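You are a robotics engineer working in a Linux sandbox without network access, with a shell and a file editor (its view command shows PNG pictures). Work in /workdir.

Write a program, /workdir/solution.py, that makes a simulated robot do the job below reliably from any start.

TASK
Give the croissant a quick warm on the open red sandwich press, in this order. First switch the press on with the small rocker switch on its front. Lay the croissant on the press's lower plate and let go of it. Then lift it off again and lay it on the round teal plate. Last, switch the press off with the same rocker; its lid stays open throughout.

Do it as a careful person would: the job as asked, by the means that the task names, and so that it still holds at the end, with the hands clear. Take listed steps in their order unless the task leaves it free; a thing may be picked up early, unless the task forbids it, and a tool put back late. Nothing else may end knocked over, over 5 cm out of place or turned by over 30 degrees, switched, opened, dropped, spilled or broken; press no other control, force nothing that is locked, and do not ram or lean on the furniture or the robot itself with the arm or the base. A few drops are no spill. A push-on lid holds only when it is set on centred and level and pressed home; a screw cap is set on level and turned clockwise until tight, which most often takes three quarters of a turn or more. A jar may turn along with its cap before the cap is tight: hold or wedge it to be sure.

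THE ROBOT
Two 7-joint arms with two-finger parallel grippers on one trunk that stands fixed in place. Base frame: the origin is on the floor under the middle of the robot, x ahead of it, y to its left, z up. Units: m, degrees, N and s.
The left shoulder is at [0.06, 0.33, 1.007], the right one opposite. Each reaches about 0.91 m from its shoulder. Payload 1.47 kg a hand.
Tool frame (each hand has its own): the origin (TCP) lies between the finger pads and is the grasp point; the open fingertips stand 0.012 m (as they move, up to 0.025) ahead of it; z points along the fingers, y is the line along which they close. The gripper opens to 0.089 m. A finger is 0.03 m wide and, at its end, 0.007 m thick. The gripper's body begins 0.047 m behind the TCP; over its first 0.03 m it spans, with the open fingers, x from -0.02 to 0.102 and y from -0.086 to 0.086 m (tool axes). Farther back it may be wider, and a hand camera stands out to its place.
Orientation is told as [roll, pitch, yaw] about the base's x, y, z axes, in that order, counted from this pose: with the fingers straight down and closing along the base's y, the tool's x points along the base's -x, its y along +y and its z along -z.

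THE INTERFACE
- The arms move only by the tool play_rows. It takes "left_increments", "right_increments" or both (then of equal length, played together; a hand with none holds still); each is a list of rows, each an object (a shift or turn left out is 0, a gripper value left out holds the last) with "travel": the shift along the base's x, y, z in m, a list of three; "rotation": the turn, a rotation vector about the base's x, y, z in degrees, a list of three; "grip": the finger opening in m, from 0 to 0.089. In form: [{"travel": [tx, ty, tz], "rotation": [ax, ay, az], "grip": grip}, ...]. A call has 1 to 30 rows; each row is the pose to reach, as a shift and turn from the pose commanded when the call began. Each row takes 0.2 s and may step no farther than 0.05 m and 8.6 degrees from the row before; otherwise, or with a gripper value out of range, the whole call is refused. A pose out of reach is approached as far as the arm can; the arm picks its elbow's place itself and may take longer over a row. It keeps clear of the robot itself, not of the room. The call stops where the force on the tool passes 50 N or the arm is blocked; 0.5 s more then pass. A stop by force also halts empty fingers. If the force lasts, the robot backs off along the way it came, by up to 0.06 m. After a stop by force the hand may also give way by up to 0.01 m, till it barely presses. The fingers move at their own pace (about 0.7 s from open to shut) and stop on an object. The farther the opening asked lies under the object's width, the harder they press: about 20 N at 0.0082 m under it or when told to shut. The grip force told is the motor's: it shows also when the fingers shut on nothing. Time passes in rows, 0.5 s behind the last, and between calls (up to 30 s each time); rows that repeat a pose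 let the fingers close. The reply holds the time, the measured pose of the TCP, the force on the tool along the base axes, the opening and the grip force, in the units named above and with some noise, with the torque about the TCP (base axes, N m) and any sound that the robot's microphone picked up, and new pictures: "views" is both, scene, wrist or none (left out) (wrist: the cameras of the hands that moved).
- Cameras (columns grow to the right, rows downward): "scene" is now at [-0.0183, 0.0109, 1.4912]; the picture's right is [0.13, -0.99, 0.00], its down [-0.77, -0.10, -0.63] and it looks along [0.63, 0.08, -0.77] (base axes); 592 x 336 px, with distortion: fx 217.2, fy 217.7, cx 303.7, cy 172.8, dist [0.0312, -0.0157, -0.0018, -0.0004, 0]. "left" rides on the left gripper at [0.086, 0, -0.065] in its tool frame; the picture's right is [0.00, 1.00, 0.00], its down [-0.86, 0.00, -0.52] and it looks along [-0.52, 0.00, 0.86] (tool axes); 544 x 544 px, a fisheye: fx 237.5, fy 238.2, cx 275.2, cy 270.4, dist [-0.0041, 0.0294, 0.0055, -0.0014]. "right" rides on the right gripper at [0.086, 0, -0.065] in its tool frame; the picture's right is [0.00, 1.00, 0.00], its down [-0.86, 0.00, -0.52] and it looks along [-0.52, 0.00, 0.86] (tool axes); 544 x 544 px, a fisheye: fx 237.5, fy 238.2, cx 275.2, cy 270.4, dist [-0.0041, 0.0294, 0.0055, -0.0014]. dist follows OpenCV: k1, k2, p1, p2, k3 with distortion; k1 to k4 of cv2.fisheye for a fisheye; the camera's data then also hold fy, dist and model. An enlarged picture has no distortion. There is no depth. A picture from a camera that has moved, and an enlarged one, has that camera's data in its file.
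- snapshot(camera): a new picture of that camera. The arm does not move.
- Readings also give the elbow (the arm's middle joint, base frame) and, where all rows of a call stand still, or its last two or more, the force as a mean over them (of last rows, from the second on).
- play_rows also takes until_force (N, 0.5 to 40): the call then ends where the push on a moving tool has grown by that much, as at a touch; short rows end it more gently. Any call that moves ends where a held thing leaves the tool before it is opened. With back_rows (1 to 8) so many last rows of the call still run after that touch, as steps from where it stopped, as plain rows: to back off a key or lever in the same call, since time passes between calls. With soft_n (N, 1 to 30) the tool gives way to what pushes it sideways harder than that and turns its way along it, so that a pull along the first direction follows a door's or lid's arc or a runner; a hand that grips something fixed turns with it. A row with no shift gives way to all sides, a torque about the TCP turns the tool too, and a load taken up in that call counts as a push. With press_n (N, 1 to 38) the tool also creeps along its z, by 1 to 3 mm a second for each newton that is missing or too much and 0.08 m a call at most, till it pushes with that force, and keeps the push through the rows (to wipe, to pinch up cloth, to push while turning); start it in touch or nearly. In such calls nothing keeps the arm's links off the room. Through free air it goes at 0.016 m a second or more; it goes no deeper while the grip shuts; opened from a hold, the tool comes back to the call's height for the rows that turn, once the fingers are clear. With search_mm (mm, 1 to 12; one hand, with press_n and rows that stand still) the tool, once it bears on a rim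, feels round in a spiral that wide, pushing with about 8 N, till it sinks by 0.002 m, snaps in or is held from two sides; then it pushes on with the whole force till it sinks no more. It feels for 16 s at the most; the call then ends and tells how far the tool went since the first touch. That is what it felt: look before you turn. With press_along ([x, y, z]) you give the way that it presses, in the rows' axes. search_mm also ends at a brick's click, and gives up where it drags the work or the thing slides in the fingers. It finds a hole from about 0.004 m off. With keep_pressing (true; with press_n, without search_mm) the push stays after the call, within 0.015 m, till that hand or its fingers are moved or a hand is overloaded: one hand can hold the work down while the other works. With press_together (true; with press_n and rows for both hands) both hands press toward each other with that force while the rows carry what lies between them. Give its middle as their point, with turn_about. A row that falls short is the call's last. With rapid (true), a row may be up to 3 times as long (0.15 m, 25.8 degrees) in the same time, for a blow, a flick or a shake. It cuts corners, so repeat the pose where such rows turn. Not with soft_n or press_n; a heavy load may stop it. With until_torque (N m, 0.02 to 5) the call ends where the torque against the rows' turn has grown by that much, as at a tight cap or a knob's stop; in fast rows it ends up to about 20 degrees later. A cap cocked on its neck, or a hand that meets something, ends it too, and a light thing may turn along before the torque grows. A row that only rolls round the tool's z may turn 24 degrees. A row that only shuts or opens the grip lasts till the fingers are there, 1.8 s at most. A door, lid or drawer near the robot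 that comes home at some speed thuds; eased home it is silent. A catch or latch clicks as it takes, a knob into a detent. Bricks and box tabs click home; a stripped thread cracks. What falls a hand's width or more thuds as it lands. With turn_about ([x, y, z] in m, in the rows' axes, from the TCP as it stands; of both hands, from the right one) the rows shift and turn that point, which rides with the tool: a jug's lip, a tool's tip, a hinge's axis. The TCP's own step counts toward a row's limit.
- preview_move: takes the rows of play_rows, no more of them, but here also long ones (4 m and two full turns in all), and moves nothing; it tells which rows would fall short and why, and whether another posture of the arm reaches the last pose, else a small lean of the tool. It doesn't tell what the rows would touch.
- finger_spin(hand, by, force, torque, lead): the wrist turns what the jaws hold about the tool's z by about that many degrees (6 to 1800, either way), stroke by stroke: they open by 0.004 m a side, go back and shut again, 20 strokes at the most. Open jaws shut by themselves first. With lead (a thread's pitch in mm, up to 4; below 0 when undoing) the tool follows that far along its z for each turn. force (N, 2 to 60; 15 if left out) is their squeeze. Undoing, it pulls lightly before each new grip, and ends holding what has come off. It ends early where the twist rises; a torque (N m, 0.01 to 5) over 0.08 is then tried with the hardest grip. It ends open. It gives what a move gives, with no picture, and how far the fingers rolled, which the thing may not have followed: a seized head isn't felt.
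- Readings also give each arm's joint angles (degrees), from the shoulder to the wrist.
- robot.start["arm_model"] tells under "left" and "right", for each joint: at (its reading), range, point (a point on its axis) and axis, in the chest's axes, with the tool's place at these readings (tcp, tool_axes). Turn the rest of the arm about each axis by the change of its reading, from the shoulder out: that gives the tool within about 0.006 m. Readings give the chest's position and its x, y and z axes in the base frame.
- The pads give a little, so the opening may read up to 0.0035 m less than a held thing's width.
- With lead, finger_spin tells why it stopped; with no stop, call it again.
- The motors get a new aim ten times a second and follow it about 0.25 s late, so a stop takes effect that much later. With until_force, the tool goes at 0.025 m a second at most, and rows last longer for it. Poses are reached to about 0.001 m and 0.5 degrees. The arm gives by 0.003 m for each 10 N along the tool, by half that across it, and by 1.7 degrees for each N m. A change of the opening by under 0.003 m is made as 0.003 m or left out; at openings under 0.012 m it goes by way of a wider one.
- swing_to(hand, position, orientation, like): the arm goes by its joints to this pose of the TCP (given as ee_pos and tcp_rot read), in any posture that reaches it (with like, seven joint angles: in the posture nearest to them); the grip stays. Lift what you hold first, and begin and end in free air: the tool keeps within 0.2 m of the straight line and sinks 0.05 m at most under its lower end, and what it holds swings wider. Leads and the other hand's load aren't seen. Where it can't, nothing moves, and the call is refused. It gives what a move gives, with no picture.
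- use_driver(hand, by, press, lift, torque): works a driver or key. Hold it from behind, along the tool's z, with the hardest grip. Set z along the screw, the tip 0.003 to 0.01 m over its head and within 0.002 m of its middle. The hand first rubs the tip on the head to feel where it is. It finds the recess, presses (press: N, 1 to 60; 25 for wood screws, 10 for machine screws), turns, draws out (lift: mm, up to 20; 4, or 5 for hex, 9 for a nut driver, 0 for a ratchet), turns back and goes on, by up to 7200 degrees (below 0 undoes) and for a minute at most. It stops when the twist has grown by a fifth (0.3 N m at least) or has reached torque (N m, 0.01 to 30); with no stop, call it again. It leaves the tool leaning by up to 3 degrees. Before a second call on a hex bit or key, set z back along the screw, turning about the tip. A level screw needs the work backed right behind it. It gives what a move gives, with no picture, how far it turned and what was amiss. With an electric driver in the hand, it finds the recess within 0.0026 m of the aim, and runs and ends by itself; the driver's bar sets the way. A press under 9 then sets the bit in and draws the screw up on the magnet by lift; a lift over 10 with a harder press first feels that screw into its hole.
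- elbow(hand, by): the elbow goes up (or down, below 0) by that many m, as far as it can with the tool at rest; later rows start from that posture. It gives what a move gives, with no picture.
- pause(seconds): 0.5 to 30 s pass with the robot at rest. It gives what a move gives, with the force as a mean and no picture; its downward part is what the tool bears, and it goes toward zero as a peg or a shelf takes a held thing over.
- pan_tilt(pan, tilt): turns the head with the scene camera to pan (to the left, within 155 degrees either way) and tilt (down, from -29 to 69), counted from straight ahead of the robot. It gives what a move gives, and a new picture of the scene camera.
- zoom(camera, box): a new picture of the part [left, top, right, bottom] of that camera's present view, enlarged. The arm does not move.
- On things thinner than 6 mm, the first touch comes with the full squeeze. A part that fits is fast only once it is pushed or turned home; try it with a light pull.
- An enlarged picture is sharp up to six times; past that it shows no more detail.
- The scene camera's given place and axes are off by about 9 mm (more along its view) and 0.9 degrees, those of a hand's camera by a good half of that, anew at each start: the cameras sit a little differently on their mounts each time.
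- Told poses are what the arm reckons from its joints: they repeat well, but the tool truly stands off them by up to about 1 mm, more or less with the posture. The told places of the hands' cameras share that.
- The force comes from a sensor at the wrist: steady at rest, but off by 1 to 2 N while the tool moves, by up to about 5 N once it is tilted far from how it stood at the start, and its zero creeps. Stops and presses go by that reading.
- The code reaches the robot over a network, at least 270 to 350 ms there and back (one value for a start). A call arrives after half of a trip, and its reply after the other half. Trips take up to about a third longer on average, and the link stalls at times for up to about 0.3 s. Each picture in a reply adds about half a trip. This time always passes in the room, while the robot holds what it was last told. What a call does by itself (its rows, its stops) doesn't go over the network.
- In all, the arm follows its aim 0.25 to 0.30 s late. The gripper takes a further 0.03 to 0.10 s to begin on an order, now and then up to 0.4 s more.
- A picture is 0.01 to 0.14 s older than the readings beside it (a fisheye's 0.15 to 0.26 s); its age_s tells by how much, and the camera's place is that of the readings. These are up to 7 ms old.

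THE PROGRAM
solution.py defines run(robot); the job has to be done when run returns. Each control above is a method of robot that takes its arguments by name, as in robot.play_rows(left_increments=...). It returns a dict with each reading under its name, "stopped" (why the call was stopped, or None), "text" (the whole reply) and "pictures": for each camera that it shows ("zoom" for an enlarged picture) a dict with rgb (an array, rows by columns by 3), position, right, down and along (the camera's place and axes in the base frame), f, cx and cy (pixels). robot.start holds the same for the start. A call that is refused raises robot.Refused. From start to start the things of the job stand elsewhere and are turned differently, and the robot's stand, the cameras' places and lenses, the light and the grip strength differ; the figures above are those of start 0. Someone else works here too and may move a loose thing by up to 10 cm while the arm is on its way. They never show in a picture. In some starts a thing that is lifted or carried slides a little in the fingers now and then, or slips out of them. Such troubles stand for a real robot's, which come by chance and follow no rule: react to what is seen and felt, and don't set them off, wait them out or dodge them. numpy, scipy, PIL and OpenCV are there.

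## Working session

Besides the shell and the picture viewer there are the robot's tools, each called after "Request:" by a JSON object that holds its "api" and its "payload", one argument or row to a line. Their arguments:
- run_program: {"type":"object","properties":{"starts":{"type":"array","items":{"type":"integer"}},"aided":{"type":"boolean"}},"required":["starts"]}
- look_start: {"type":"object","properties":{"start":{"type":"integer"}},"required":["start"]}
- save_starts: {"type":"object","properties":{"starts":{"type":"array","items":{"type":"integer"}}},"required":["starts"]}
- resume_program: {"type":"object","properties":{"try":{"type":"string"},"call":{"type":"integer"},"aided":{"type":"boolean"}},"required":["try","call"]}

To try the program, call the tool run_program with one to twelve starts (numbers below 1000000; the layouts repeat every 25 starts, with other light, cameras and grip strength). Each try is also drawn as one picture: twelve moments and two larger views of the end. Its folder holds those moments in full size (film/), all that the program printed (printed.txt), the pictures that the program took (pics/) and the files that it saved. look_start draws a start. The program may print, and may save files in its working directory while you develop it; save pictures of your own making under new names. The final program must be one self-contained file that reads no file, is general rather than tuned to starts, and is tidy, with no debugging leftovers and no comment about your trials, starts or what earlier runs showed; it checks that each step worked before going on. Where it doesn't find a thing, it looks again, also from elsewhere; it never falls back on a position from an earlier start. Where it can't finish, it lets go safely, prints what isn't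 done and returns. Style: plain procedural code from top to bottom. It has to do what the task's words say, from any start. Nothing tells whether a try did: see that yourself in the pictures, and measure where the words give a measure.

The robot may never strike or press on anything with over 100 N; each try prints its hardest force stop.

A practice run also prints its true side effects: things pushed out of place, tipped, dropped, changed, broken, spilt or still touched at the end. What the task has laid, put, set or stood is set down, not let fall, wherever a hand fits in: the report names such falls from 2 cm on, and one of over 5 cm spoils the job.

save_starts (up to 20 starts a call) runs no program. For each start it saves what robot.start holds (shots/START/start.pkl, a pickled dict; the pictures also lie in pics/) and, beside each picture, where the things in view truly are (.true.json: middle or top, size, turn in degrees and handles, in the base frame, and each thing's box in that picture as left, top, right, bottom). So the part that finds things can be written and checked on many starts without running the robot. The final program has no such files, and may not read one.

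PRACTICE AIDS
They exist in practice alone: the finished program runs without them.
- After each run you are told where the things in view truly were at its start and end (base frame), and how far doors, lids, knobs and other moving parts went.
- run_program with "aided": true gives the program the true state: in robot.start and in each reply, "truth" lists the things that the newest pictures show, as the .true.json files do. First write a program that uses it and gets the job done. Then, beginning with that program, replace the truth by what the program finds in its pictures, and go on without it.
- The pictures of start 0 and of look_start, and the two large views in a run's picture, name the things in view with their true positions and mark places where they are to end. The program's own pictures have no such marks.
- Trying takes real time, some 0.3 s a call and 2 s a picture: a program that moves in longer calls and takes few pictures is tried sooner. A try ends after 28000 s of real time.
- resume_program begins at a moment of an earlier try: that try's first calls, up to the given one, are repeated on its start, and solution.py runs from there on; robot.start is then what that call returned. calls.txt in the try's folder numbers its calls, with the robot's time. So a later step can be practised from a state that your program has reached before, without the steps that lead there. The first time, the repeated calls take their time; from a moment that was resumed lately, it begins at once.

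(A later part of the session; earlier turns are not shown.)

```bash
cd /workdir/dev && ls && cat build.sh && cat p1_head.py p2_see.py
```

```text
build.sh
d_wrap.py
e1.py
e2.py
e3.py
e4.py
hl.sh
lib0.py
mont.py
p1_head.py
p2_see.py
p3_plan.py
p4_move.py
p5_job.py
summ.py
t_cal.py
t_cr.py
t_fit.py
t_lamp.py
t_plan.py
t_track.py
t_view.py
x1.py
x2.py
x3.py
#!/bin/sh
cd /workdir/dev
if [ "$1" = final ]; then cat p1_head.py p2_see.py p3_plan.py p4_move.py p5_job.py > ../solution.py
else cat p1_head.py p2_see.py p3_plan.py p4_move.py p5_job.py d_wrap.py $2 > ../solution.py; fi
python3 -m py_compile ../solution.py && wc -l ../solution.py
"""Warm the croissant on the open sandwich press and lay it on the teal plate.

Lengths are in metres and angles in degrees. A pose is a pair (position, axes) in the base frame.
The press's own frame has its origin under the middle of the lower plate, u towards the hinge,
v to the left and the height z of the base frame.
"""
import itertools

import cv2
import numpy as np
from scipy.ndimage import map_coordinates
from scipy.optimize import least_squares
from scipy.spatial.transform import Rotation, Slerp

WORKTOP = 0.9
UP = np.array([0.0, 0.0, 1.0])
HANDS = {'left': 1, 'right': -1}

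# The sandwich press, in its own frame.
GRILL_HALF = (0.102, 0.135)
GRILL_TOP = WORKTOP + 0.058
PRESS_FRONT = -0.1145
ROCKER_FACE = -0.123
ROCKER_MIDDLE = WORKTOP + 0.028
ROCKER_LEVER = 0.007
LAMP_LIT = 0.14
WARMING_SECONDS = 3

PLATE_RADIUS = 0.095
PLATE_WELL = WORKTOP + 0.006
PLATE_RIM = WORKTOP + 0.016

# The croissant is modelled as a slightly bent chain of balls.
CROISSANT_HALF_HEIGHT = 0.027
CHAIN_ALONG = np.linspace(-0.058, 0.058, 15)
CHAIN_RADIUS = 0.0318 - 0.0192 * np.abs(CHAIN_ALONG / 0.058) ** 1.44
CHAIN_BEND = 0.0166 * (CHAIN_ALONG / 0.058) ** 2


# ---------------------------------------------------------------- geometry

def turn(axes, degrees):
    return Rotation.from_euler(axes, degrees, degrees=True).as_matrix()


def heading_of(vector):
    return np.degrees(np.arctan2(vector[1], vector[0]))


def wrap(degrees, period=360):
    return (degrees + period / 2) % period - period / 2


def tool_axes(heading, tilt):
    """The fingers lean from straight down towards the heading, with the camera on top."""
    return turn('ZY', [heading, -tilt]) @ np.diag([1.0, -1.0, -1.0])


def to_base(frame, points):
    return frame[0] + np.asarray(points, float) @ frame[1].T


def to_frame(frame, points):
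    return (np.asarray(points, float) - frame[0]) @ frame[1]


def grid(*axes):
    return np.stack(np.meshgrid(*axes, indexing='ij'), -1).reshape(-1, len(axes)).astype(float)


# ---------------------------------------------------------------- pictures

def project(pic, points):
    """Columns and rows at which points of the base frame show; negative where they are out of view."""
    offset = np.asarray(points, float) - pic['position']
    x, y, z = offset @ pic['right'], offset @ pic['down'], offset @ pic['along']
    k = pic['dist']
    radius = np.hypot(x, y) + 1e-9
    angle = np.arctan2(radius, z)
    if pic['model'] == 'fisheye':
        bent = angle * (1 + k[0] * angle ** 2 + k[1] * angle ** 4 + k[2] * angle ** 6 + k[3] * angle ** 8)
        a, b = x * bent / radius, y * bent / radius
        seen = bent * pic['f'] < 0.485 * pic['rgb'].shape[1]
    else:
        seen = angle < 1.05
        a, b = x / np.where(seen, z, 1), y / np.where(seen, z, 1)
        r2 = a * a + b * b
        gain = 1 + k[0] * r2 + k[1] * r2 ** 2 + k[4] * r2 ** 3
        a, b = (a * gain + 2 * k[2] * a * b + k[3] * (r2 + 2 * a * a),
                b * gain + 2 * k[3] * a * b + k[2] * (r2 + 2 * b * b))
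    return np.where(seen, pic['cx'] + pic['f'] * a, -9), np.where(seen, pic['cy'] + pic['fy'] * b, -9)


def sight_lines(pic, pixels):
    """Unit vectors of the base frame through pixels given as (column, row)."""
    lens = np.array([[pic['f'], 0, pic['cx']], [0, pic['fy'], pic['cy']], [0, 0, 1]])
    undo = cv2.fisheye.undistortPoints if pic['model'] == 'fisheye' else cv2.undistortPoints
    flat = undo(np.asarray(pixels, float).reshape(-1, 1, 2), lens, np.asarray(pic['dist'], float))[:, 0]
    lines = flat[:, :1] * pic['right'] + flat[:, 1:] * pic['down'] + pic['along']
    return lines / np.linalg.norm(lines, axis=1, keepdims=True)


def on_level(pic, pixels, height):
    """Where the pixels lie if they are at this height."""
    lines = sight_lines(pic, pixels)
    return pic['position'] + lines * (height - pic['position'][2]) / np.minimum(lines[:, 2:], -0.05)


def sample(pic, layer, points, unseen=0.0):
    """The values of one of the picture's layers at points of the base frame."""
    columns, rows = project(pic, points)
    return map_coordinates(pic[layer], [rows, columns], order=1, cval=unseen)


def with_colours(picture):
    """The picture with layers for the colours that matter, taken relative to its own white."""
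    rgb = cv2.GaussianBlur(picture['rgb'].astype(np.float32), (0, 0), 0.7)
    spots = rgb[::4, ::4].reshape(-1, 3)
    paleness = spots.min(axis=1)
    low, high = np.percentile(paleness, [78, 95])
    white = np.median(spots[(paleness >= low) & (paleness <= high)], axis=0)
    hue, saturation, value = cv2.split(cv2.cvtColor(rgb / np.maximum(white, 1), cv2.COLOR_RGB2HSV))
    layers = {
        'value': value,
        'saturation': saturation,
        'dark': np.clip((0.58 - value) / 0.22, 0, 1) * np.clip((0.75 - saturation * (value > 0.25)) / 0.3, 0, 1),
        'red': ((hue < 12) | (hue > 330)) & (saturation > 0.42) & (value > 0.25),
        'crust': (hue > 13) & (hue < 52) & (saturation > 0.43) & (value > 0.25),
        'teal': (hue > 145) & (hue < 203) & (saturation > 0.13) & (value > 0.4),
        'pale': (saturation < 0.3) & (value > 0.68),
    }
    return {**picture, **{name: layer.astype(np.float32) for name, layer in layers.items()}}


def outlines(pic, layer, least_area):
    """The outlines of the largest patches of one colour, as pixels, without the bites that shine and shadow leave."""
    mask = pic[layer].astype(np.uint8)
    mask = cv2.morphologyEx(mask, cv2.MORPH_OPEN, np.ones((3, 3), np.uint8))
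    mask = cv2.morphologyEx(mask, cv2.MORPH_CLOSE, np.ones((5, 5), np.uint8))
    found = []
    for outline in sorted(cv2.findContours(mask, cv2.RETR_EXTERNAL, cv2.CHAIN_APPROX_NONE)[0], key=cv2.contourArea)[-5:]:
        area = cv2.contourArea(outline)
        if area >= least_area:
            hull = cv2.polylines(np.zeros_like(mask), [cv2.convexHull(outline)], True, 1, int(3 + np.sqrt(area) / 14))
            found.append(outline[hull[outline[:, 0, 1], outline[:, 0, 0]] > 0, 0])
    return found


# ---------------------------------------------------------------- finding things

def press_match(pic, guesses, gap):
    """How well each guess (x, y, heading) explains a black plate with a red front and a black lid."""
    depth, width = GRILL_HALF
    front = grid([-depth], np.linspace(-0.125, 0.125, 12), [GRILL_TOP - 0.009])
    back = grid([depth], [-0.13, -0.115, 0.115, 0.13], [GRILL_TOP - 0.003])
    left = grid(np.linspace(-0.08, 0.09, 6), [width], [GRILL_TOP - 0.005])
    edge = np.vstack([front, back, left, left * [1, -1, 1]])
    outward = gap * np.repeat([[-1, 0, 0], [1, 0, 0], [0, 1, 0], [0, -1, 0]], [12, 4, 6, 6], axis=0)
    face = grid([PRESS_FRONT], np.linspace(-0.12, 0.12, 12), [ROCKER_MIDDLE + 0.004])
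    plate = grid([-0.06, 0, 0.06], [-0.1, 0, 0.1], [GRILL_TOP])
    lid = grid([0.145], [-0.09, 0, 0.09], [GRILL_TOP + 0.08, GRILL_TOP + 0.12])
    axes = turn('z', guesses[:, 2:]).transpose(0, 2, 1)
    origins = guesses[:, None] * [1, 1, 0]

    def mean(layer, points, unseen=0.0):
        return sample(pic, layer, origins + points @ axes, unseen).mean(axis=1)

    return (0.45 * (mean('dark', edge - outward) - mean('dark', edge + outward, 1.0))
            + 0.3 * (mean('red', face) - mean('red', face - [0.025, 0, 0]))
            + 0.15 * mean('dark', plate) + 0.1 * mean('dark', lid))


def find_press(pic):
    """The press's frame and how well it fits (at most 1), or None."""
    rows, columns = np.nonzero(pic['red'])
    if len(rows) < 30:
        return None
    pixels = np.stack([columns, rows], axis=1)[::max(1, len(rows) // 120)]
    guesses = np.array([[*(spot - turn('z', heading) @ [PRESS_FRONT, v, 0])[:2], heading]
                        for heading in range(-80, 81, 10) for v in (-0.09, -0.03, 0.03, 0.09)
                        for spot in on_level(pic, pixels, ROCKER_MIDDLE)])
    best = guesses[np.argmax(press_match(pic, guesses, 0.025))]
    steps = grid(*[np.arange(-3, 4)] * 3) * [1, 1, 350]
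    for step, gap in ((0.008, 0.02), (0.004, 0.012), (0.002, 0.007), (0.001, 0.004), (0.0005, 0.003)):
        guesses = best + steps * step
        match = press_match(pic, guesses, gap)
        best = guesses[match > match.max() - 0.004].mean(axis=0)
    fit = press_match(pic, best[None], 0.012)[0]
    return {'frame': (best * [1, 1, 0], turn('z', best[2])), 'fit': fit} if fit > 0.6 else None


def find_rocker(pic, press):
    """The rocker is the red bump that stands out of the press's front: its v, or None."""
    us, vs = np.arange(-0.15, -0.09, 0.0005), np.arange(-0.135, 0.135, 0.0005)
    red = sample(pic, 'red', to_base(press, grid(us, vs, [ROCKER_MIDDLE]))).reshape(len(us), -1) > 0.5
    front = np.where(red.any(axis=0), us[red.argmax(axis=0)], us[-1])
    bump = [min(np.median(front[i - 26:i - 17]), np.median(front[i + 18:i + 27])) - np.median(front[i - 9:i + 10])
            for i in range(26, len(vs) - 26)]
    if max(bump) < 0.0025:
        return None
    i = 26 + int(np.argmax(bump))
    near = slice(i - 26, i + 27)
    return vs[near][front[near] < front[i] + 0.5 * max(bump)].mean()


def camera_shift(pic, pose):
    """How far a hand camera sits from its told place (tool axes), by the outline of its open fingers."""
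    inner, outer, tip = 0.0445, 0.0515, 0.0125
    edge = np.vstack([grid(np.linspace(-0.01, 0.01, 5), [inner], [tip]),
                      grid([0.0138], [0.047, 0.048, 0.049, 0.05], [tip - 0.0012]),
                      grid([0.015], [outer], np.linspace(0.003, 0.008, 3)),
                      grid([-0.015], [inner], np.linspace(-0.018, 0.006, 5))])
    outward = np.repeat([[0, -0.5, 0.7], [0.7, 0, 0.7], [0, 1, 0], [-0.7, -0.7, 0]], [5, 4, 3, 5], axis=0)
    edge, outward = (np.vstack([one, one * [1, -1, 1]]) for one in (edge, outward))
    best = np.zeros(3)
    for step, gap in ((0.002, 0.003), (0.0007, 0.0015), (0.0003, 0.001)):
        shifts = best + step * grid(*[np.arange(-6, 7)] * 3)
        inside, outside = (sample(pic, 'dark', to_base(pose, edge + side * gap * outward - shifts[:, None]))
                           for side in (-1, 1))
        match = (inside - outside).mean(axis=1)
        best = shifts[match > match.max() - 0.01].mean(axis=0)
    return {'shift': best, 'fit': match.max()}


def lamp_glow(pic, press, rocker):
    """How much brighter the pilot lamp beside the rocker is than what lies left and right of it."""
    spots = grid(np.arange(-0.121, -0.109, 0.001), rocker + np.arange(0.02, 0.03, 0.001), [ROCKER_MIDDLE])
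    left, middle, right = (sample(pic, 'value', to_base(press, spots + [0, aside, 0])) for aside in (0.007, 0, -0.007))
    return (middle - np.maximum(left, right)).max()


def find_plate(pic):
    """The middle of the teal plate's well and how much of its rim shows, or None."""
    patches = outlines(pic, 'teal', 80)
    if len(patches) > 1:
        patches.append(np.vstack(patches))
    spokes = turn('z', np.arange(0, 360, 5)[:, None])[:, :, 0]
    found = []
    for patch in patches:
        rim = on_level(pic, patch[::max(1, len(patch) // 200)], PLATE_RIM)[:, :2]
        guesses = np.median(rim, axis=0) + grid(*[np.arange(-0.1, 0.1, 0.005)] * 2)
        misses = np.linalg.norm(rim - guesses[:, None], axis=2) - PLATE_RADIUS
        guess = guesses[np.argmin(np.clip(np.abs(misses), 0, 0.01).sum(axis=1))]
        x, y = least_squares(lambda c: np.linalg.norm(rim - c, axis=1) - PLATE_RADIUS, guess,
                             loss='cauchy', f_scale=0.003).x
        inside, outside = ([x, y, PLATE_RIM] + (PLATE_RADIUS + gap) * spokes for gap in (-0.01, 0.012))
        on_rim = (sample(pic, 'teal', inside) > 0.5) & (sample(pic, 'teal', outside, 1.0) < 0.5)
        if on_rim.mean() > 0.3 and np.median(sample(pic, 'value', inside)[on_rim]) > 0.5:
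            found.append({'middle': np.array([x, y, PLATE_WELL]), 'fit': on_rim.mean()})
    return max(found, key=lambda plate: plate['fit'], default=None)


def chain_gaps(shape, origin, lines):
    """How far each sight line passes outside a croissant (x, y, z, heading, dip, bend)."""
    along = turn('ZY', shape[3:5])
    balls = shape[:3] + np.outer(CHAIN_ALONG, along[:, 0]) + np.outer(shape[5] * CHAIN_BEND, along[:, 1]) - origin
    apart = np.sqrt(np.maximum((balls ** 2).sum(axis=1) - (lines @ balls.T) ** 2, 0))
    return (apart - CHAIN_RADIUS).min(axis=1)


def support_height(world, spot):
    """The height of what lies under this spot: the press, the teal plate or the worktop."""
    u, v, _ = to_frame(world['press'], spot)
    if u > PRESS_FRONT and abs(v) < GRILL_HALF[1] + 0.01:
        return GRILL_TOP
    if world['plate'] is not None and np.linalg.norm(spot[:2] - world['plate'][:2]) < PLATE_RADIUS:
        return PLATE_WELL
    return WORKTOP


def lies_flat(world, frame):
    """Whether a croissant in this frame has one level surface right under its whole body."""
    body = to_base(frame, [[0, 0, 0], [0.045, 0, 0], [-0.045, 0, 0], [0, 0.018, 0], [0, -0.018, 0]])
    return all(abs(spot[2] - CROISSANT_HALF_HEIGHT - support_height(world, spot)) < 0.004 for spot in body)


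def fit_croissant(pic, outline, guess, slack):
    """Fits the chain to an outline. Height and dip may leave the guess by about slack."""
    lines = sight_lines(pic, outline[::max(1, len(outline) // 120)])
    grain = 0.0012 + 0.004 * np.linalg.norm(guess[:3] - pic['position'])

    def misses(shape):
        gaps = chain_gaps(shape, pic['position'], lines) / grain
        hidden = -np.sqrt(np.log1p(gaps ** 2))
        return np.concatenate([np.where(gaps < 0, hidden, gaps), (shape[[2, 4]] - guess[[2, 4]]) / slack * 3,
                               [10 * max(abs(shape[5]) - 1, 0)]])

    fit = least_squares(misses, guess, x_scale=[0.01, 0.01, 0.01, 10, 10, 1], loss='soft_l1', f_scale=2, max_nfev=40)
    frame = fit.x[:3], turn('ZY', fit.x[3:5])
    gaps = chain_gaps(fit.x, pic['position'], lines) / grain
    spine = to_base(frame, np.column_stack([CHAIN_ALONG, fit.x[5] * CHAIN_BEND, 0 * CHAIN_BEND]))
    crust = sample(pic, 'crust', spine) > 0.3
    if crust.mean() < 0.45 or np.percentile(sample(pic, 'value', spine)[crust], 75) < 0.5:
        return None
    quality = np.mean(np.abs(gaps) < 1.5) - 2 * np.mean(gaps > 2.5) - 0.5 * np.mean(sample(pic, 'pale', spine))
    return {'frame': frame, 'fit': quality, 'cost': fit.cost / len(lines)}


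def find_croissant(world, pic):
    """The frame of the croissant where it lies (x along it) and how well it fits, or None."""
    found = []
    for outline in outlines(pic, 'crust', 60):
        fits = []
        for height in np.array([WORKTOP, PLATE_WELL, GRILL_TOP]) + CROISSANT_HALF_HEIGHT:
            spots = on_level(pic, outline, height)
            middle = spots.mean(axis=0)
            if np.linalg.norm(middle[:2]) > 1.4 or np.ptp(spots, axis=0).max() > 0.25:
                continue
            heading = heading_of(np.linalg.eigh(np.cov(spots[:, :2].T))[1][:, 1])
            fits += [fit_croissant(pic, outline, np.array([*middle, heading + swivel, 0, bend]), [0.0005, 0.5])
                     for swivel, bend in itertools.product((0, 60, 120), (-1, 1))]
        fits = sorted(filter(None, fits), key=lambda fit: fit['cost'])
        flat = [fit for fit in fits if fit['fit'] > 0.7 and lies_flat(world, fit['frame'])]
        if fits and not flat:
            middle, axes = fits[0]['frame']
            fits += [fit_croissant(pic, outline, np.array([*middle, heading_of(axes[:, 0]), dip, bend]), [0.03, 30])
                     for dip, bend in itertools.product((-15, 15), (-1, 1))]
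        found += sorted(filter(None, flat or fits), key=lambda fit: fit['cost'])[:1]
    return max((fit for fit in found if fit['fit'] > 0.35), key=lambda fit: fit['fit'], default=None)


def track_croissant(pic, expected):
    """The frame of a croissant that still lies much as expected, from a picture taken close to it, or None."""
    middle, axes = expected
    guess = [*middle, heading_of(axes[:, 0]), -np.degrees(np.arcsin(axes[2, 0]))]
    fits = [fit_croissant(pic, outline, np.array([*guess, bend]), [0.0005, 0.5])
            for outline in outlines(pic, 'crust', 2000) for bend in (-1, 1)]
    best = min(filter(None, fits), key=lambda fit: fit['cost'], default=None)
    return best if best and best['fit'] > 0.35 else None


def find_neighbour(views, side):
    """The front (u) and near side (v) of a dark appliance on one side of the press, or None.

    Each view is a picture and the press's frame in it. Only what is dark in two views stands on the worktop.
    """
    us, vs = np.arange(-0.24, 0.12, 0.002), side * np.arange(0.21, 0.75, 0.002)
    spots = grid(us, vs, [WORKTOP + 0.012])
    votes = sum((sample(pic, 'value', to_base(press, spots), 1.0) < 0.36)
                * (sample(pic, 'saturation', to_base(press, spots)) < 0.45) for pic, press in views)
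    dark = (votes >= min(2, len(views))).reshape(len(us), -1).astype(np.uint8)
    dark = cv2.morphologyEx(dark, cv2.MORPH_OPEN, np.ones((7, 7), np.uint8)).ravel() > 0
    if dark.sum() < 60:
        return None
    return spots[dark, 0].min(), side * (side * spots[dark, 1]).min()
```

```bash
cd /workdir/dev && cat p3_plan.py p4_move.py
```

```text
# ---------------------------------------------------------------- planning

SHOULDER = np.array([0.06, 0.33, 1.007])
WRIST_BEHIND_TCP = 0.247
WRIST_ASIDE = 0.076
LONGEST_ARM = 0.643
SHORTEST_ARM = 0.26
OPEN = 0.089
HOVER = 0.065
CARRY_HEIGHT = 0.02
FINGERTIP_CORNER = np.array([0.015, 0.0, 0.025])


def hand_balls(opening):
    """The gripper as balls (x, y, z, radius) in its tool frame."""
    half = opening / 2
    tip = 0.025 - 0.013 * (opening / OPEN) ** 4
    side = np.array([[0.0115, half + 0.0035, tip - 0.0035, 0.0035], [-0.0115, half + 0.0035, tip - 0.0035, 0.0035],
                     [0.008, half + 0.007, tip - 0.018, 0.007], [-0.008, half + 0.007, tip - 0.018, 0.007],
                     [0, half + 0.008, tip - 0.042, 0.014], [0, 0.046 + 0.64 * half, tip - 0.077, 0.012],
                     [0.012, 0.04, -0.058, 0.014], [-0.01, 0.04, -0.058, 0.014], [-0.01, 0.014, -0.058, 0.014],
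                     [0, 0.02, -0.095, 0.034], [0, 0.014, -0.135, 0.037]])
    middle = np.array([[-0.043, 0, -0.092, 0.018], [-0.043, 0, -0.108, 0.018], [0.094, 0, -0.082, 0.023],
                       [0.06, 0, -0.11, 0.012], [0, 0, -0.175, 0.05], [0, 0, -0.25, 0.047]])
    return np.vstack([side, side * [1, -1, 1, 1], middle])


def croissant_balls(frame):
    """The croissant as balls in the coordinates that its frame is given in."""
    along = CHAIN_ALONG[::2]
    return np.column_stack([to_base(frame, np.outer(along, [1, 0, 0])), np.full(len(along), CROISSANT_HALF_HEIGHT)])


def obstacles(world):
    """What stands on the worktop, as boxes (lowest corner, highest corner) in the press's frame."""
    boxes = [([PRESS_FRONT - 0.004, -0.153, 0], [0.2, 0.153, GRILL_TOP]),
             ([0.1, -0.16, 0], [0.3, 0.16, WORKTOP + 0.4]),
             ([0.21, -2, 0], [1, 2, 2])]
    for front, side in world['neighbours']:
        low, high = sorted([side - 0.008 * np.sign(side), 2 * np.sign(side)])
        boxes += [([front - 0.008, low, 0], [1, high, WORKTOP + 0.3]),
                  ([front - 0.06, low, WORKTOP + 0.2], [1, high, WORKTOP + 0.28])]
    if world['plate'] is not None:
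        u, v, _ = to_frame(world['press'], world['plate'])
        boxes.append(([u - 0.09, v - 0.09, 0], [u + 0.09, v + 0.09, (PLATE_WELL + PLATE_RIM) / 2]))
    return np.array(boxes, float)


def room_for(world, hand, positions, axes, balls, avoid=None):
    """For each tool pose: the reach left over, the gap over things below and the gap to things beside it."""
    shoulder = SHOULDER * [1, HANDS[hand], 1]
    along = axes[:, :, 2]
    flange = positions - WRIST_BEHIND_TCP * along
    inward = shoulder - flange
    inward -= along * (inward * along).sum(axis=1, keepdims=True)
    inward /= np.linalg.norm(inward, axis=1, keepdims=True)
    stretch = np.linalg.norm(flange + WRIST_ASIDE * inward - shoulder, axis=1)
    facing = heading_of((axes[:, :, 0] + along).T) - heading_of((positions - shoulder).T)
    reach = np.where((stretch > SHORTEST_ARM) & (np.abs(wrap(facing)) < 105), LONGEST_ARM - stretch, -1)

    usable = reach > 0
    wrists = np.stack([flange + WRIST_ASIDE * (np.cos(a) * inward + np.sin(a) * np.cross(along, inward))
                       for a in (-1, 0, 1)], axis=1)[usable]
    forearms = [wrists + part * (shoulder - wrists) for part in (0, 0.13, 0.26)]
    centres = np.concatenate([positions[usable, None] + balls[:, :3] @ axes[usable].transpose(0, 2, 1), *forearms], axis=1)
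    radii = np.concatenate([balls[:, 3], np.full(9, 0.05)])
    below, beside = np.full(len(reach), -1.0), np.full(len(reach), -1.0)
    low, near = centres[:, :, 2] - WORKTOP, np.ones(centres.shape[:2])
    u, v, z = to_frame(world['press'], centres).astype(np.float32).transpose(2, 0, 1)
    for lowest, highest in obstacles(world):
        gap = np.sqrt(sum(np.maximum(np.maximum(lowest[i] - c, c - highest[i]), 0) ** 2 for i, c in enumerate((u, v, z))))
        if highest[2] <= GRILL_TOP:
            low = np.minimum(low, gap)
        else:
            near = np.minimum(near, gap)
    if avoid is not None:
        for ball in croissant_balls(avoid):
            near = np.minimum(near, np.linalg.norm(centres - ball[:3], axis=2) - ball[3] - 0.005)
    below[usable], beside[usable] = (low - radii).min(axis=1), (near - radii).min(axis=1)
    return reach, below, beside, wrap(facing)


def pose_cost(world, hand, positions, axes, balls, avoid=None):
    """Low for tool poses with reach and room to spare, infinite for impossible ones."""
    reach, below, beside, facing = room_for(world, hand, positions, axes, balls, avoid)
    cost = (1.5 * np.maximum(1 - reach / 0.04, 0) ** 2 + 2 * np.maximum(1 - beside / 0.03, 0) ** 2
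            + np.maximum(1 - below / 0.007, 0) ** 2 + 0.5 * (facing / 90) ** 2)
    return np.where((reach > 0) & (below > 0.001) & (beside > 0), cost, np.inf)


def all_grasps():
    """Ways to hold the croissant across its middle: tool poses in its frame, the way out, and their cost."""
    end, pitch, roll, skew = grid([0, 180], [0, 15, 25, 35, 42, 49, 55], [-27, -20, -10, 0, 10, 20, 27], [-20, -10, 0, 10, 20]).T
    axes = turn('ZXY', np.column_stack([end + skew, roll, -pitch])) @ np.diag([1.0, -1.0, -1.0])
    depth = 0.007 + 0.007 * np.minimum((pitch / 55) ** 4 + np.abs(roll) / 27, 1)
    out = turn('ZXY', np.column_stack([end + skew, roll, -0.4 * pitch]))[:, :, 2]
    return {'position': 0.002 * axes[:, :, 0] - depth[:, None] * axes[:, :, 2], 'axes': axes, 'out': out,
            'cost': 1.5 * (roll / 27) ** 2 + 1.5 * (skew / 20) ** 2 + 0.5 * (pitch / 55) ** 6}


GRASPS = all_grasps()


def grasp_costs(world, hand, frames, chosen=slice(None)):
    """The cost of each chosen grasp (columns) on a croissant in each of the frames (rows)."""
    middles, turns = np.array([frame[0] for frame in frames]), np.array([frame[1] for frame in frames])
    positions = (middles[:, None] + GRASPS['position'][chosen] @ turns.transpose(0, 2, 1)).reshape(-1, 3)
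    axes = (turns[:, None] @ GRASPS['axes'][chosen]).reshape(-1, 3, 3)
    out = (GRASPS['out'][chosen] @ turns.transpose(0, 2, 1)).reshape(-1, 3)
    cost = pose_cost(world, hand, positions, axes, np.vstack([hand_balls(OPEN), hand_balls(0.062)[:2], hand_balls(0.062)[11:13]]))
    usable = np.isfinite(cost)
    cost[usable] += 0.3 * pose_cost(world, hand, (positions + HOVER * out)[usable], axes[usable], hand_balls(OPEN))
    return cost.reshape(len(frames), -1)


def lying_frames(spots):
    """Croissant frames at each spot, turned every way."""
    return [(spot + CROISSANT_HALF_HEIGHT * UP, turn('z', heading)) for spot in spots for heading in range(0, 360, 10)]


def plate_goals(world):
    frames = lying_frames([world['plate']])
    return frames, np.zeros(len(frames))


def grill_goals(world):
    """Places on the lower plate, each with the cost of being off its middle and of going on to the teal plate."""
    frames = lying_frames(to_base(world['press'], grid([-0.04, -0.025, -0.005], np.linspace(-0.06, 0.06, 5), [GRILL_TOP])))
    ends = np.array([to_frame(world['press'], to_base(frame, [[-0.068, 0, 0], [0.068, 0, 0]])) for frame in frames])
    frames = [frame for frame, pair in zip(frames, ends) if (np.abs(pair[:, :2]) < GRILL_HALF).all()]
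    offsets = np.array([to_frame(world['press'], frame[0])[:2] for frame in frames])
    return frames, 0.3 * ((offsets / [0.04, 0.06]) ** 2).sum(axis=1) + onward_costs(world, frames, plate_goals(world))


def worktop_goals(world, goals):
    """Places on the worktop in front of the press, each with the cost of going on to one of the goals."""
    spots = to_base(world['press'], grid([-0.24], [-0.28, 0.0, 0.08], [WORKTOP]))
    frames = lying_frames([spot for spot in spots if np.linalg.norm(spot - world['plate']) > PLATE_RADIUS + 0.075])
    return frames, onward_costs(world, frames, goals)


def onward_costs(world, frames, goals):
    """For a croissant in each of the frames, the cost of the best way to move it to one of the goals."""
    plain = np.nonzero(GRASPS['cost'] < 1.3)[0]
    costs = []
    for hand in HANDS:
        placing = (grasp_costs(world, hand, goals[0], plain) + goals[1][:, None]).min(axis=0)
        usable = np.isfinite(placing)
        if usable.any():
            costs.append((grasp_costs(world, hand, frames, plain[usable]) + (placing + GRASPS['cost'][plain])[usable]).min(axis=1))
    return np.min(costs, axis=0) if costs else np.full(len(frames), np.inf)


def transfer_options(world, croissant, goals):
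    """(cost, hand, grasp, goal frame) for moving the croissant to one of the goals, the best first."""
    frames = [frame for frame, cost in zip(*goals) if np.isfinite(cost)]
    options = []
    for hand in HANDS:
        taking = grasp_costs(world, hand, [croissant])[0] + GRASPS['cost']
        usable = np.array([grasp for grasp in np.argsort(taking)[:80] if np.isfinite(taking[grasp])])
        if len(usable) == 0 or not frames:
            continue
        swivel = np.abs(wrap(np.array([heading_of(frame[1][:, 0]) for frame in frames]) - heading_of(croissant[1][:, 0])))
        total = grasp_costs(world, hand, frames, usable) + taking[usable]
        total += (goals[1][np.isfinite(goals[1])] + 0.2 * (swivel / 90) ** 2 + 3 * (swivel > 150))[:, None]
        options += [(costs.min(), hand, grasp, frames[costs.argmin()]) for grasp, costs in zip(usable, total.T)]
    return sorted((option for option in options if np.isfinite(option[0])), key=lambda option: option[0])


def between(start, end, parts):
    """Tool axes these parts of the way from start to end."""
    swivel = Rotation.from_matrix(end @ start.T).as_rotvec()
    return Rotation.from_rotvec(np.outer(parts, swivel)).as_matrix() @ start


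def find_route(world, hand, start, end, balls, avoid=None, low=False):
    """Tool poses from start to end that keep clear of everything, by way of one corner if need be, or None."""
    ends = room_for(world, hand, np.array([start[0], end[0]]), np.array([start[1], end[1]]), balls, avoid)
    need_below, need_beside = min(0.015, ends[1].min() - 0.001), min(0.025, ends[2].min() - 0.001)
    lifts = np.arange(0, 0.161, 0.01 if low else 0.02)
    corners = [((start[0] + end[0]) / 2 + world['press'][1] @ [u, v, 0], part) for u, v, part in
               sorted(grid([0, 0.05, -0.05, -0.1, -0.16, -0.23], [0, -0.08, 0.08, -0.16, 0.16], [0.5, 0, 1]).tolist(),
                      key=lambda way: np.hypot(way[0], way[1]) + 0.1 * abs(way[2] - 0.5))]
    parts = np.linspace(0, 1, 25)
    for corner, part in corners:
        positions = np.column_stack([np.interp(parts, [0, 0.5, 1], column) for column in zip(start[0], corner, end[0])])
        if low:
            positions[:, 2] = min(start[0][2], end[0][2])
        axes = between(start[1], end[1], np.interp(parts, [0, 0.5, 1], [0, part, 1]))
        lifted = (positions[:, None] + np.outer(lifts, UP)).reshape(-1, 3)
        reach, below, beside, _ = room_for(world, hand, lifted, np.repeat(axes, len(lifts), axis=0), balls, avoid)
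        free = ((reach > 0) & (below > need_below) & (beside > need_beside)).reshape(len(parts), -1)
        needed = np.pad(free.argmax(axis=1), 1, 'edge')
        chosen = np.maximum(needed[1:-1], np.maximum(needed[:-2], needed[2:]))
        if free[np.arange(len(parts)), chosen].all():
            positions[:, 2] += lifts[chosen]
            return [*zip(positions[1:-1], axes[1:-1]), end]
    return None


def grasp_pose(frame, grasp, out=0.0):
    """The tool's pose for a grasp on a croissant in this frame, or that far out from it."""
    return to_base(frame, GRASPS['position'][grasp] + out * GRASPS['out'][grasp]), frame[1] @ GRASPS['axes'][grasp]


# ---------------------------------------------------------------- moving

FREE_STEP = 0.025
CARRY_STEP = 0.015
GENTLE_STEP = 0.0015
ROWS_A_CALL = 28
HOLDING_FORCE = 2.2
TOLD_ZERO_AXES = np.diag([-1.0, 1.0, -1.0])


def order(world, control, **arguments):
    """Uses one of the robot's controls and keeps the readings of its reply. A refusal counts as a stop."""
    robot = world['robot']
    try:
        reply = getattr(robot, control)(**arguments)
    except robot.Refused as refusal:
        return {'stopped': str(refusal), 'text': ''}
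    world['readings'] = {**world['readings'], **reply}
    return reply


def pose_of(world, hand):
    readings = world['readings']
    return np.array(readings[f'{hand}_ee_pos']), turn('xyz', readings[f'{hand}_tcp_rot']) @ TOLD_ZERO_AXES


def shifted(pose, offset):
    return pose[0] + offset, pose[1]


def degrees_between(first, second):
    return np.degrees(Rotation.from_matrix(first[1] @ second[1].T).magnitude())


def is_near(first, second, distance, degrees):
    return np.linalg.norm(first[0] - second[0]) < distance and degrees_between(first, second) < degrees


def rows_for(world, hand, poses):
    position, axes = pose_of(world, hand)
    rows = [{'travel': (pose[0] - position).tolist(),
             'rotation': Rotation.from_matrix(pose[1] @ axes.T).as_rotvec(degrees=True).tolist()} for pose in poses]
    return {f'{hand}_increments': rows}


def in_steps(poses, step):
    """Poses along a route, at most this far apart and turned by at most 2 degrees plus 2 for each centimetre."""
    positions = np.array([pose[0] for pose in poses])
    turns = Rotation.from_matrix([pose[1] for pose in poses])
    swivels = np.degrees((turns[1:] * turns[:-1].inv()).magnitude())
    rows = np.maximum(np.linalg.norm(np.diff(positions, axis=0), axis=1) / step, swivels / (2 + 200 * step))
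    times = np.concatenate([[0], np.cumsum(rows + 1e-6)])
    ticks = np.linspace(0, times[-1], int(np.ceil(times[-1])) + 1)[1:]
    return list(zip(np.column_stack([np.interp(ticks, times, column) for column in positions.T]),
                    Slerp(times, turns)(ticks).as_matrix()))


def follow(world, hand, poses, step=FREE_STEP, **guard):
    """Moves a hand through the poses. True if it got to the last one without a stop."""
    steps = in_steps([pose_of(world, hand), *poses], step)
    for first in range(0, len(steps), ROWS_A_CALL):
        part = steps[first:first + ROWS_A_CALL]
        reply = order(world, 'play_rows', **rows_for(world, hand, part), **guard)
        if reply['stopped'] or not is_near(pose_of(world, hand), part[-1], 0.006, 1.5):
            return False
    return True


def would_reach(world, hand, poses):
    reply = order(world, 'preview_move', **rows_for(world, hand, poses))
    return not reply['stopped'] and 'would fall short' not in reply['text']


def set_fingers(world, hand, opening):
    if abs(world['readings'][f'{hand}_gripper_width'] - opening) > 0.002:
        order(world, 'play_rows', **{f'{hand}_increments': [{'grip': float(opening)}]})


def free_route(world, hand, pose):
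    """A route for the empty hand that leaves the croissant alone, or None."""
    balls = hand_balls(world['readings'][f'{hand}_gripper_width'])
    return find_route(world, hand, pose_of(world, hand), pose, balls, world['croissant'])


def go_to(world, hand, pose):
    route = free_route(world, hand, pose)
    return route is not None and would_reach(world, hand, route) and follow(world, hand, route)


def park(world, hand):
    """Takes a hand back beside the trunk, from where its camera overlooks the worktop."""
    side = HANDS[hand]
    parked = np.array([0.38, 0.42 * side, 1.22]), tool_axes(-5 * side, 45)
    if is_near(pose_of(world, hand), parked, 0.02, 5):
        return
    if world['press'] is not None and not go_to(world, hand, parked):
        position, axes = pose_of(world, hand)
        back = position - 0.05 * axes[:, 2] + 0.04 * UP
        follow(world, hand, [(back, axes), (back + [-0.1, 0, 0.1], axes)], until_force=10)
    orientation = Rotation.from_matrix(parked[1] @ TOLD_ZERO_AXES).as_euler('xyz', degrees=True)
    order(world, 'swing_to', hand=hand, position=parked[0].tolist(), orientation=orientation.tolist(),
          like=[-20 * side, -35, 0, 125, 0, 55, 0])


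def other(hand):
    return 'left' if hand == 'right' else 'right'


def make_way_for(world, hand):
    park(world, other(hand))


# ---------------------------------------------------------------- looking around

def look(world, camera):
    """A new picture, with a hand camera's place corrected as far as it has been measured."""
    pic = with_colours(order(world, 'snapshot', camera=camera)['pictures'][camera])
    if camera in HANDS:
        pic['position'] = pic['position'] + pose_of(world, camera)[1] @ world['camera_shift'][camera]
    return pic


def note_plate(world, plate):
    if plate:
        world['plate'] = plate['middle']
    return plate is not None


def note_croissant(world, croissant):
    """Keeps a newly found frame of the croissant, with its ends told apart as before."""
    if croissant:
        middle, axes = croissant['frame']
        flipped = world['croissant'] is not None and axes[:, 0] @ world['croissant'][1][:, 0] < 0
        world['croissant'] = middle, axes * [-1, -1, 1] if flipped else axes
    return croissant is not None


def note_loose_things(world, pic):
    """Takes the places of the teal plate and the croissant from a picture. True if it shows the croissant."""
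    note_plate(world, find_plate(pic))
    return note_croissant(world, find_croissant(world, pic))


def survey(world):
    """Looks for the things that aren't known, from the parked hands and with the head turned further and further."""
    for hand in ('left', 'right', 'left'):
        park(world, hand)
    pics = [look(world, hand) for hand in HANDS]
    for pan, tilt in ((0, 42), (35, 42), (-35, 42), (0, 28), (70, 42), (-70, 42)):
        pics.append(with_colours(order(world, 'pan_tilt', pan=pan, tilt=tilt)['pictures']['scene']))
        if world['press'] is None:
            world['views'] = [(pic, press['frame']) for pic in pics for press in [find_press(pic)] if press]
            if not world['views']:
                continue
            world['press'] = min(world['views'], key=lambda view: np.linalg.norm(view[1][0] - view[0]['position']))[1]
        if world['plate'] is None:
            note_plate(world, best_found(pics, find_plate))
        if world['croissant'] is None:
            note_croissant(world, best_found(pics, lambda pic: find_croissant(world, pic)))
        if world['plate'] is not None and world['croissant'] is not None:
            return True
    return False


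def best_found(pics, finder):
    return max(filter(None, map(finder, pics)), key=lambda thing: thing['fit'], default=None)


def note_neighbours(world):
    """Keeps the hands out of the appliances beside the press, and out of the space beyond the teal plate."""
    v = to_frame(world['press'], world['plate'])[1]
    seen = [find_neighbour(world['views'], side) for side in (-1, 1)]
    world['neighbours'] = [*filter(None, seen), (PRESS_FRONT - 0.03, v + np.sign(v) * (PLATE_RADIUS + 0.025))]


def inspect_press(world, hand, v):
    """Looks at the press's front from close by, and measures where the hand's camera sits. Gives the picture, or None."""
    make_way_for(world, hand)
    set_fingers(world, hand, OPEN)
    if not go_to(world, hand, (to_base(world['press'], [-0.24, v, WORKTOP + 0.14]), world['press'][1] @ tool_axes(0, 40))):
        return None
    pic, pose = look(world, hand), pose_of(world, hand)
    measured = camera_shift(pic, pose)
    if measured['fit'] > 0.5:
        world['camera_shift'][hand] = world['camera_shift'][hand] + measured['shift']
        pic['position'] = pic['position'] + pose[1] @ measured['shift']
    press = find_press(pic)
    if press is None:
        return None
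    world['press'] = press['frame']
    rocker = find_rocker(pic, world['press'])
    if rocker is not None:
        world['rocker'] = rocker
    note_loose_things(world, pic)
    return pic


def get_bearings(world):
    """Finds the things of the job from afar, then the press's exact place and its rocker from close by."""
    if not survey(world):
        return False
    note_neighbours(world)
    for viewpoints in ((('left', 0.12), ('right', -0.09)), (('left', -0.07), ('right', 0.07))):
        for hand, v in viewpoints:
            pic = inspect_press(world, hand, v)
            if pic:
                world['views'].append((pic, world['press']))
        if world['rocker'] is not None:
            note_neighbours(world)
            return True
    return False


def find_again(world, hand):
    """Looks for the croissant with this hand's camera, and if that fails with all cameras."""
    if note_loose_things(world, look(world, hand)):
        return True
    make_way_for(world, hand)
    park(world, hand)
    world['croissant'] = None
    return survey(world)
```

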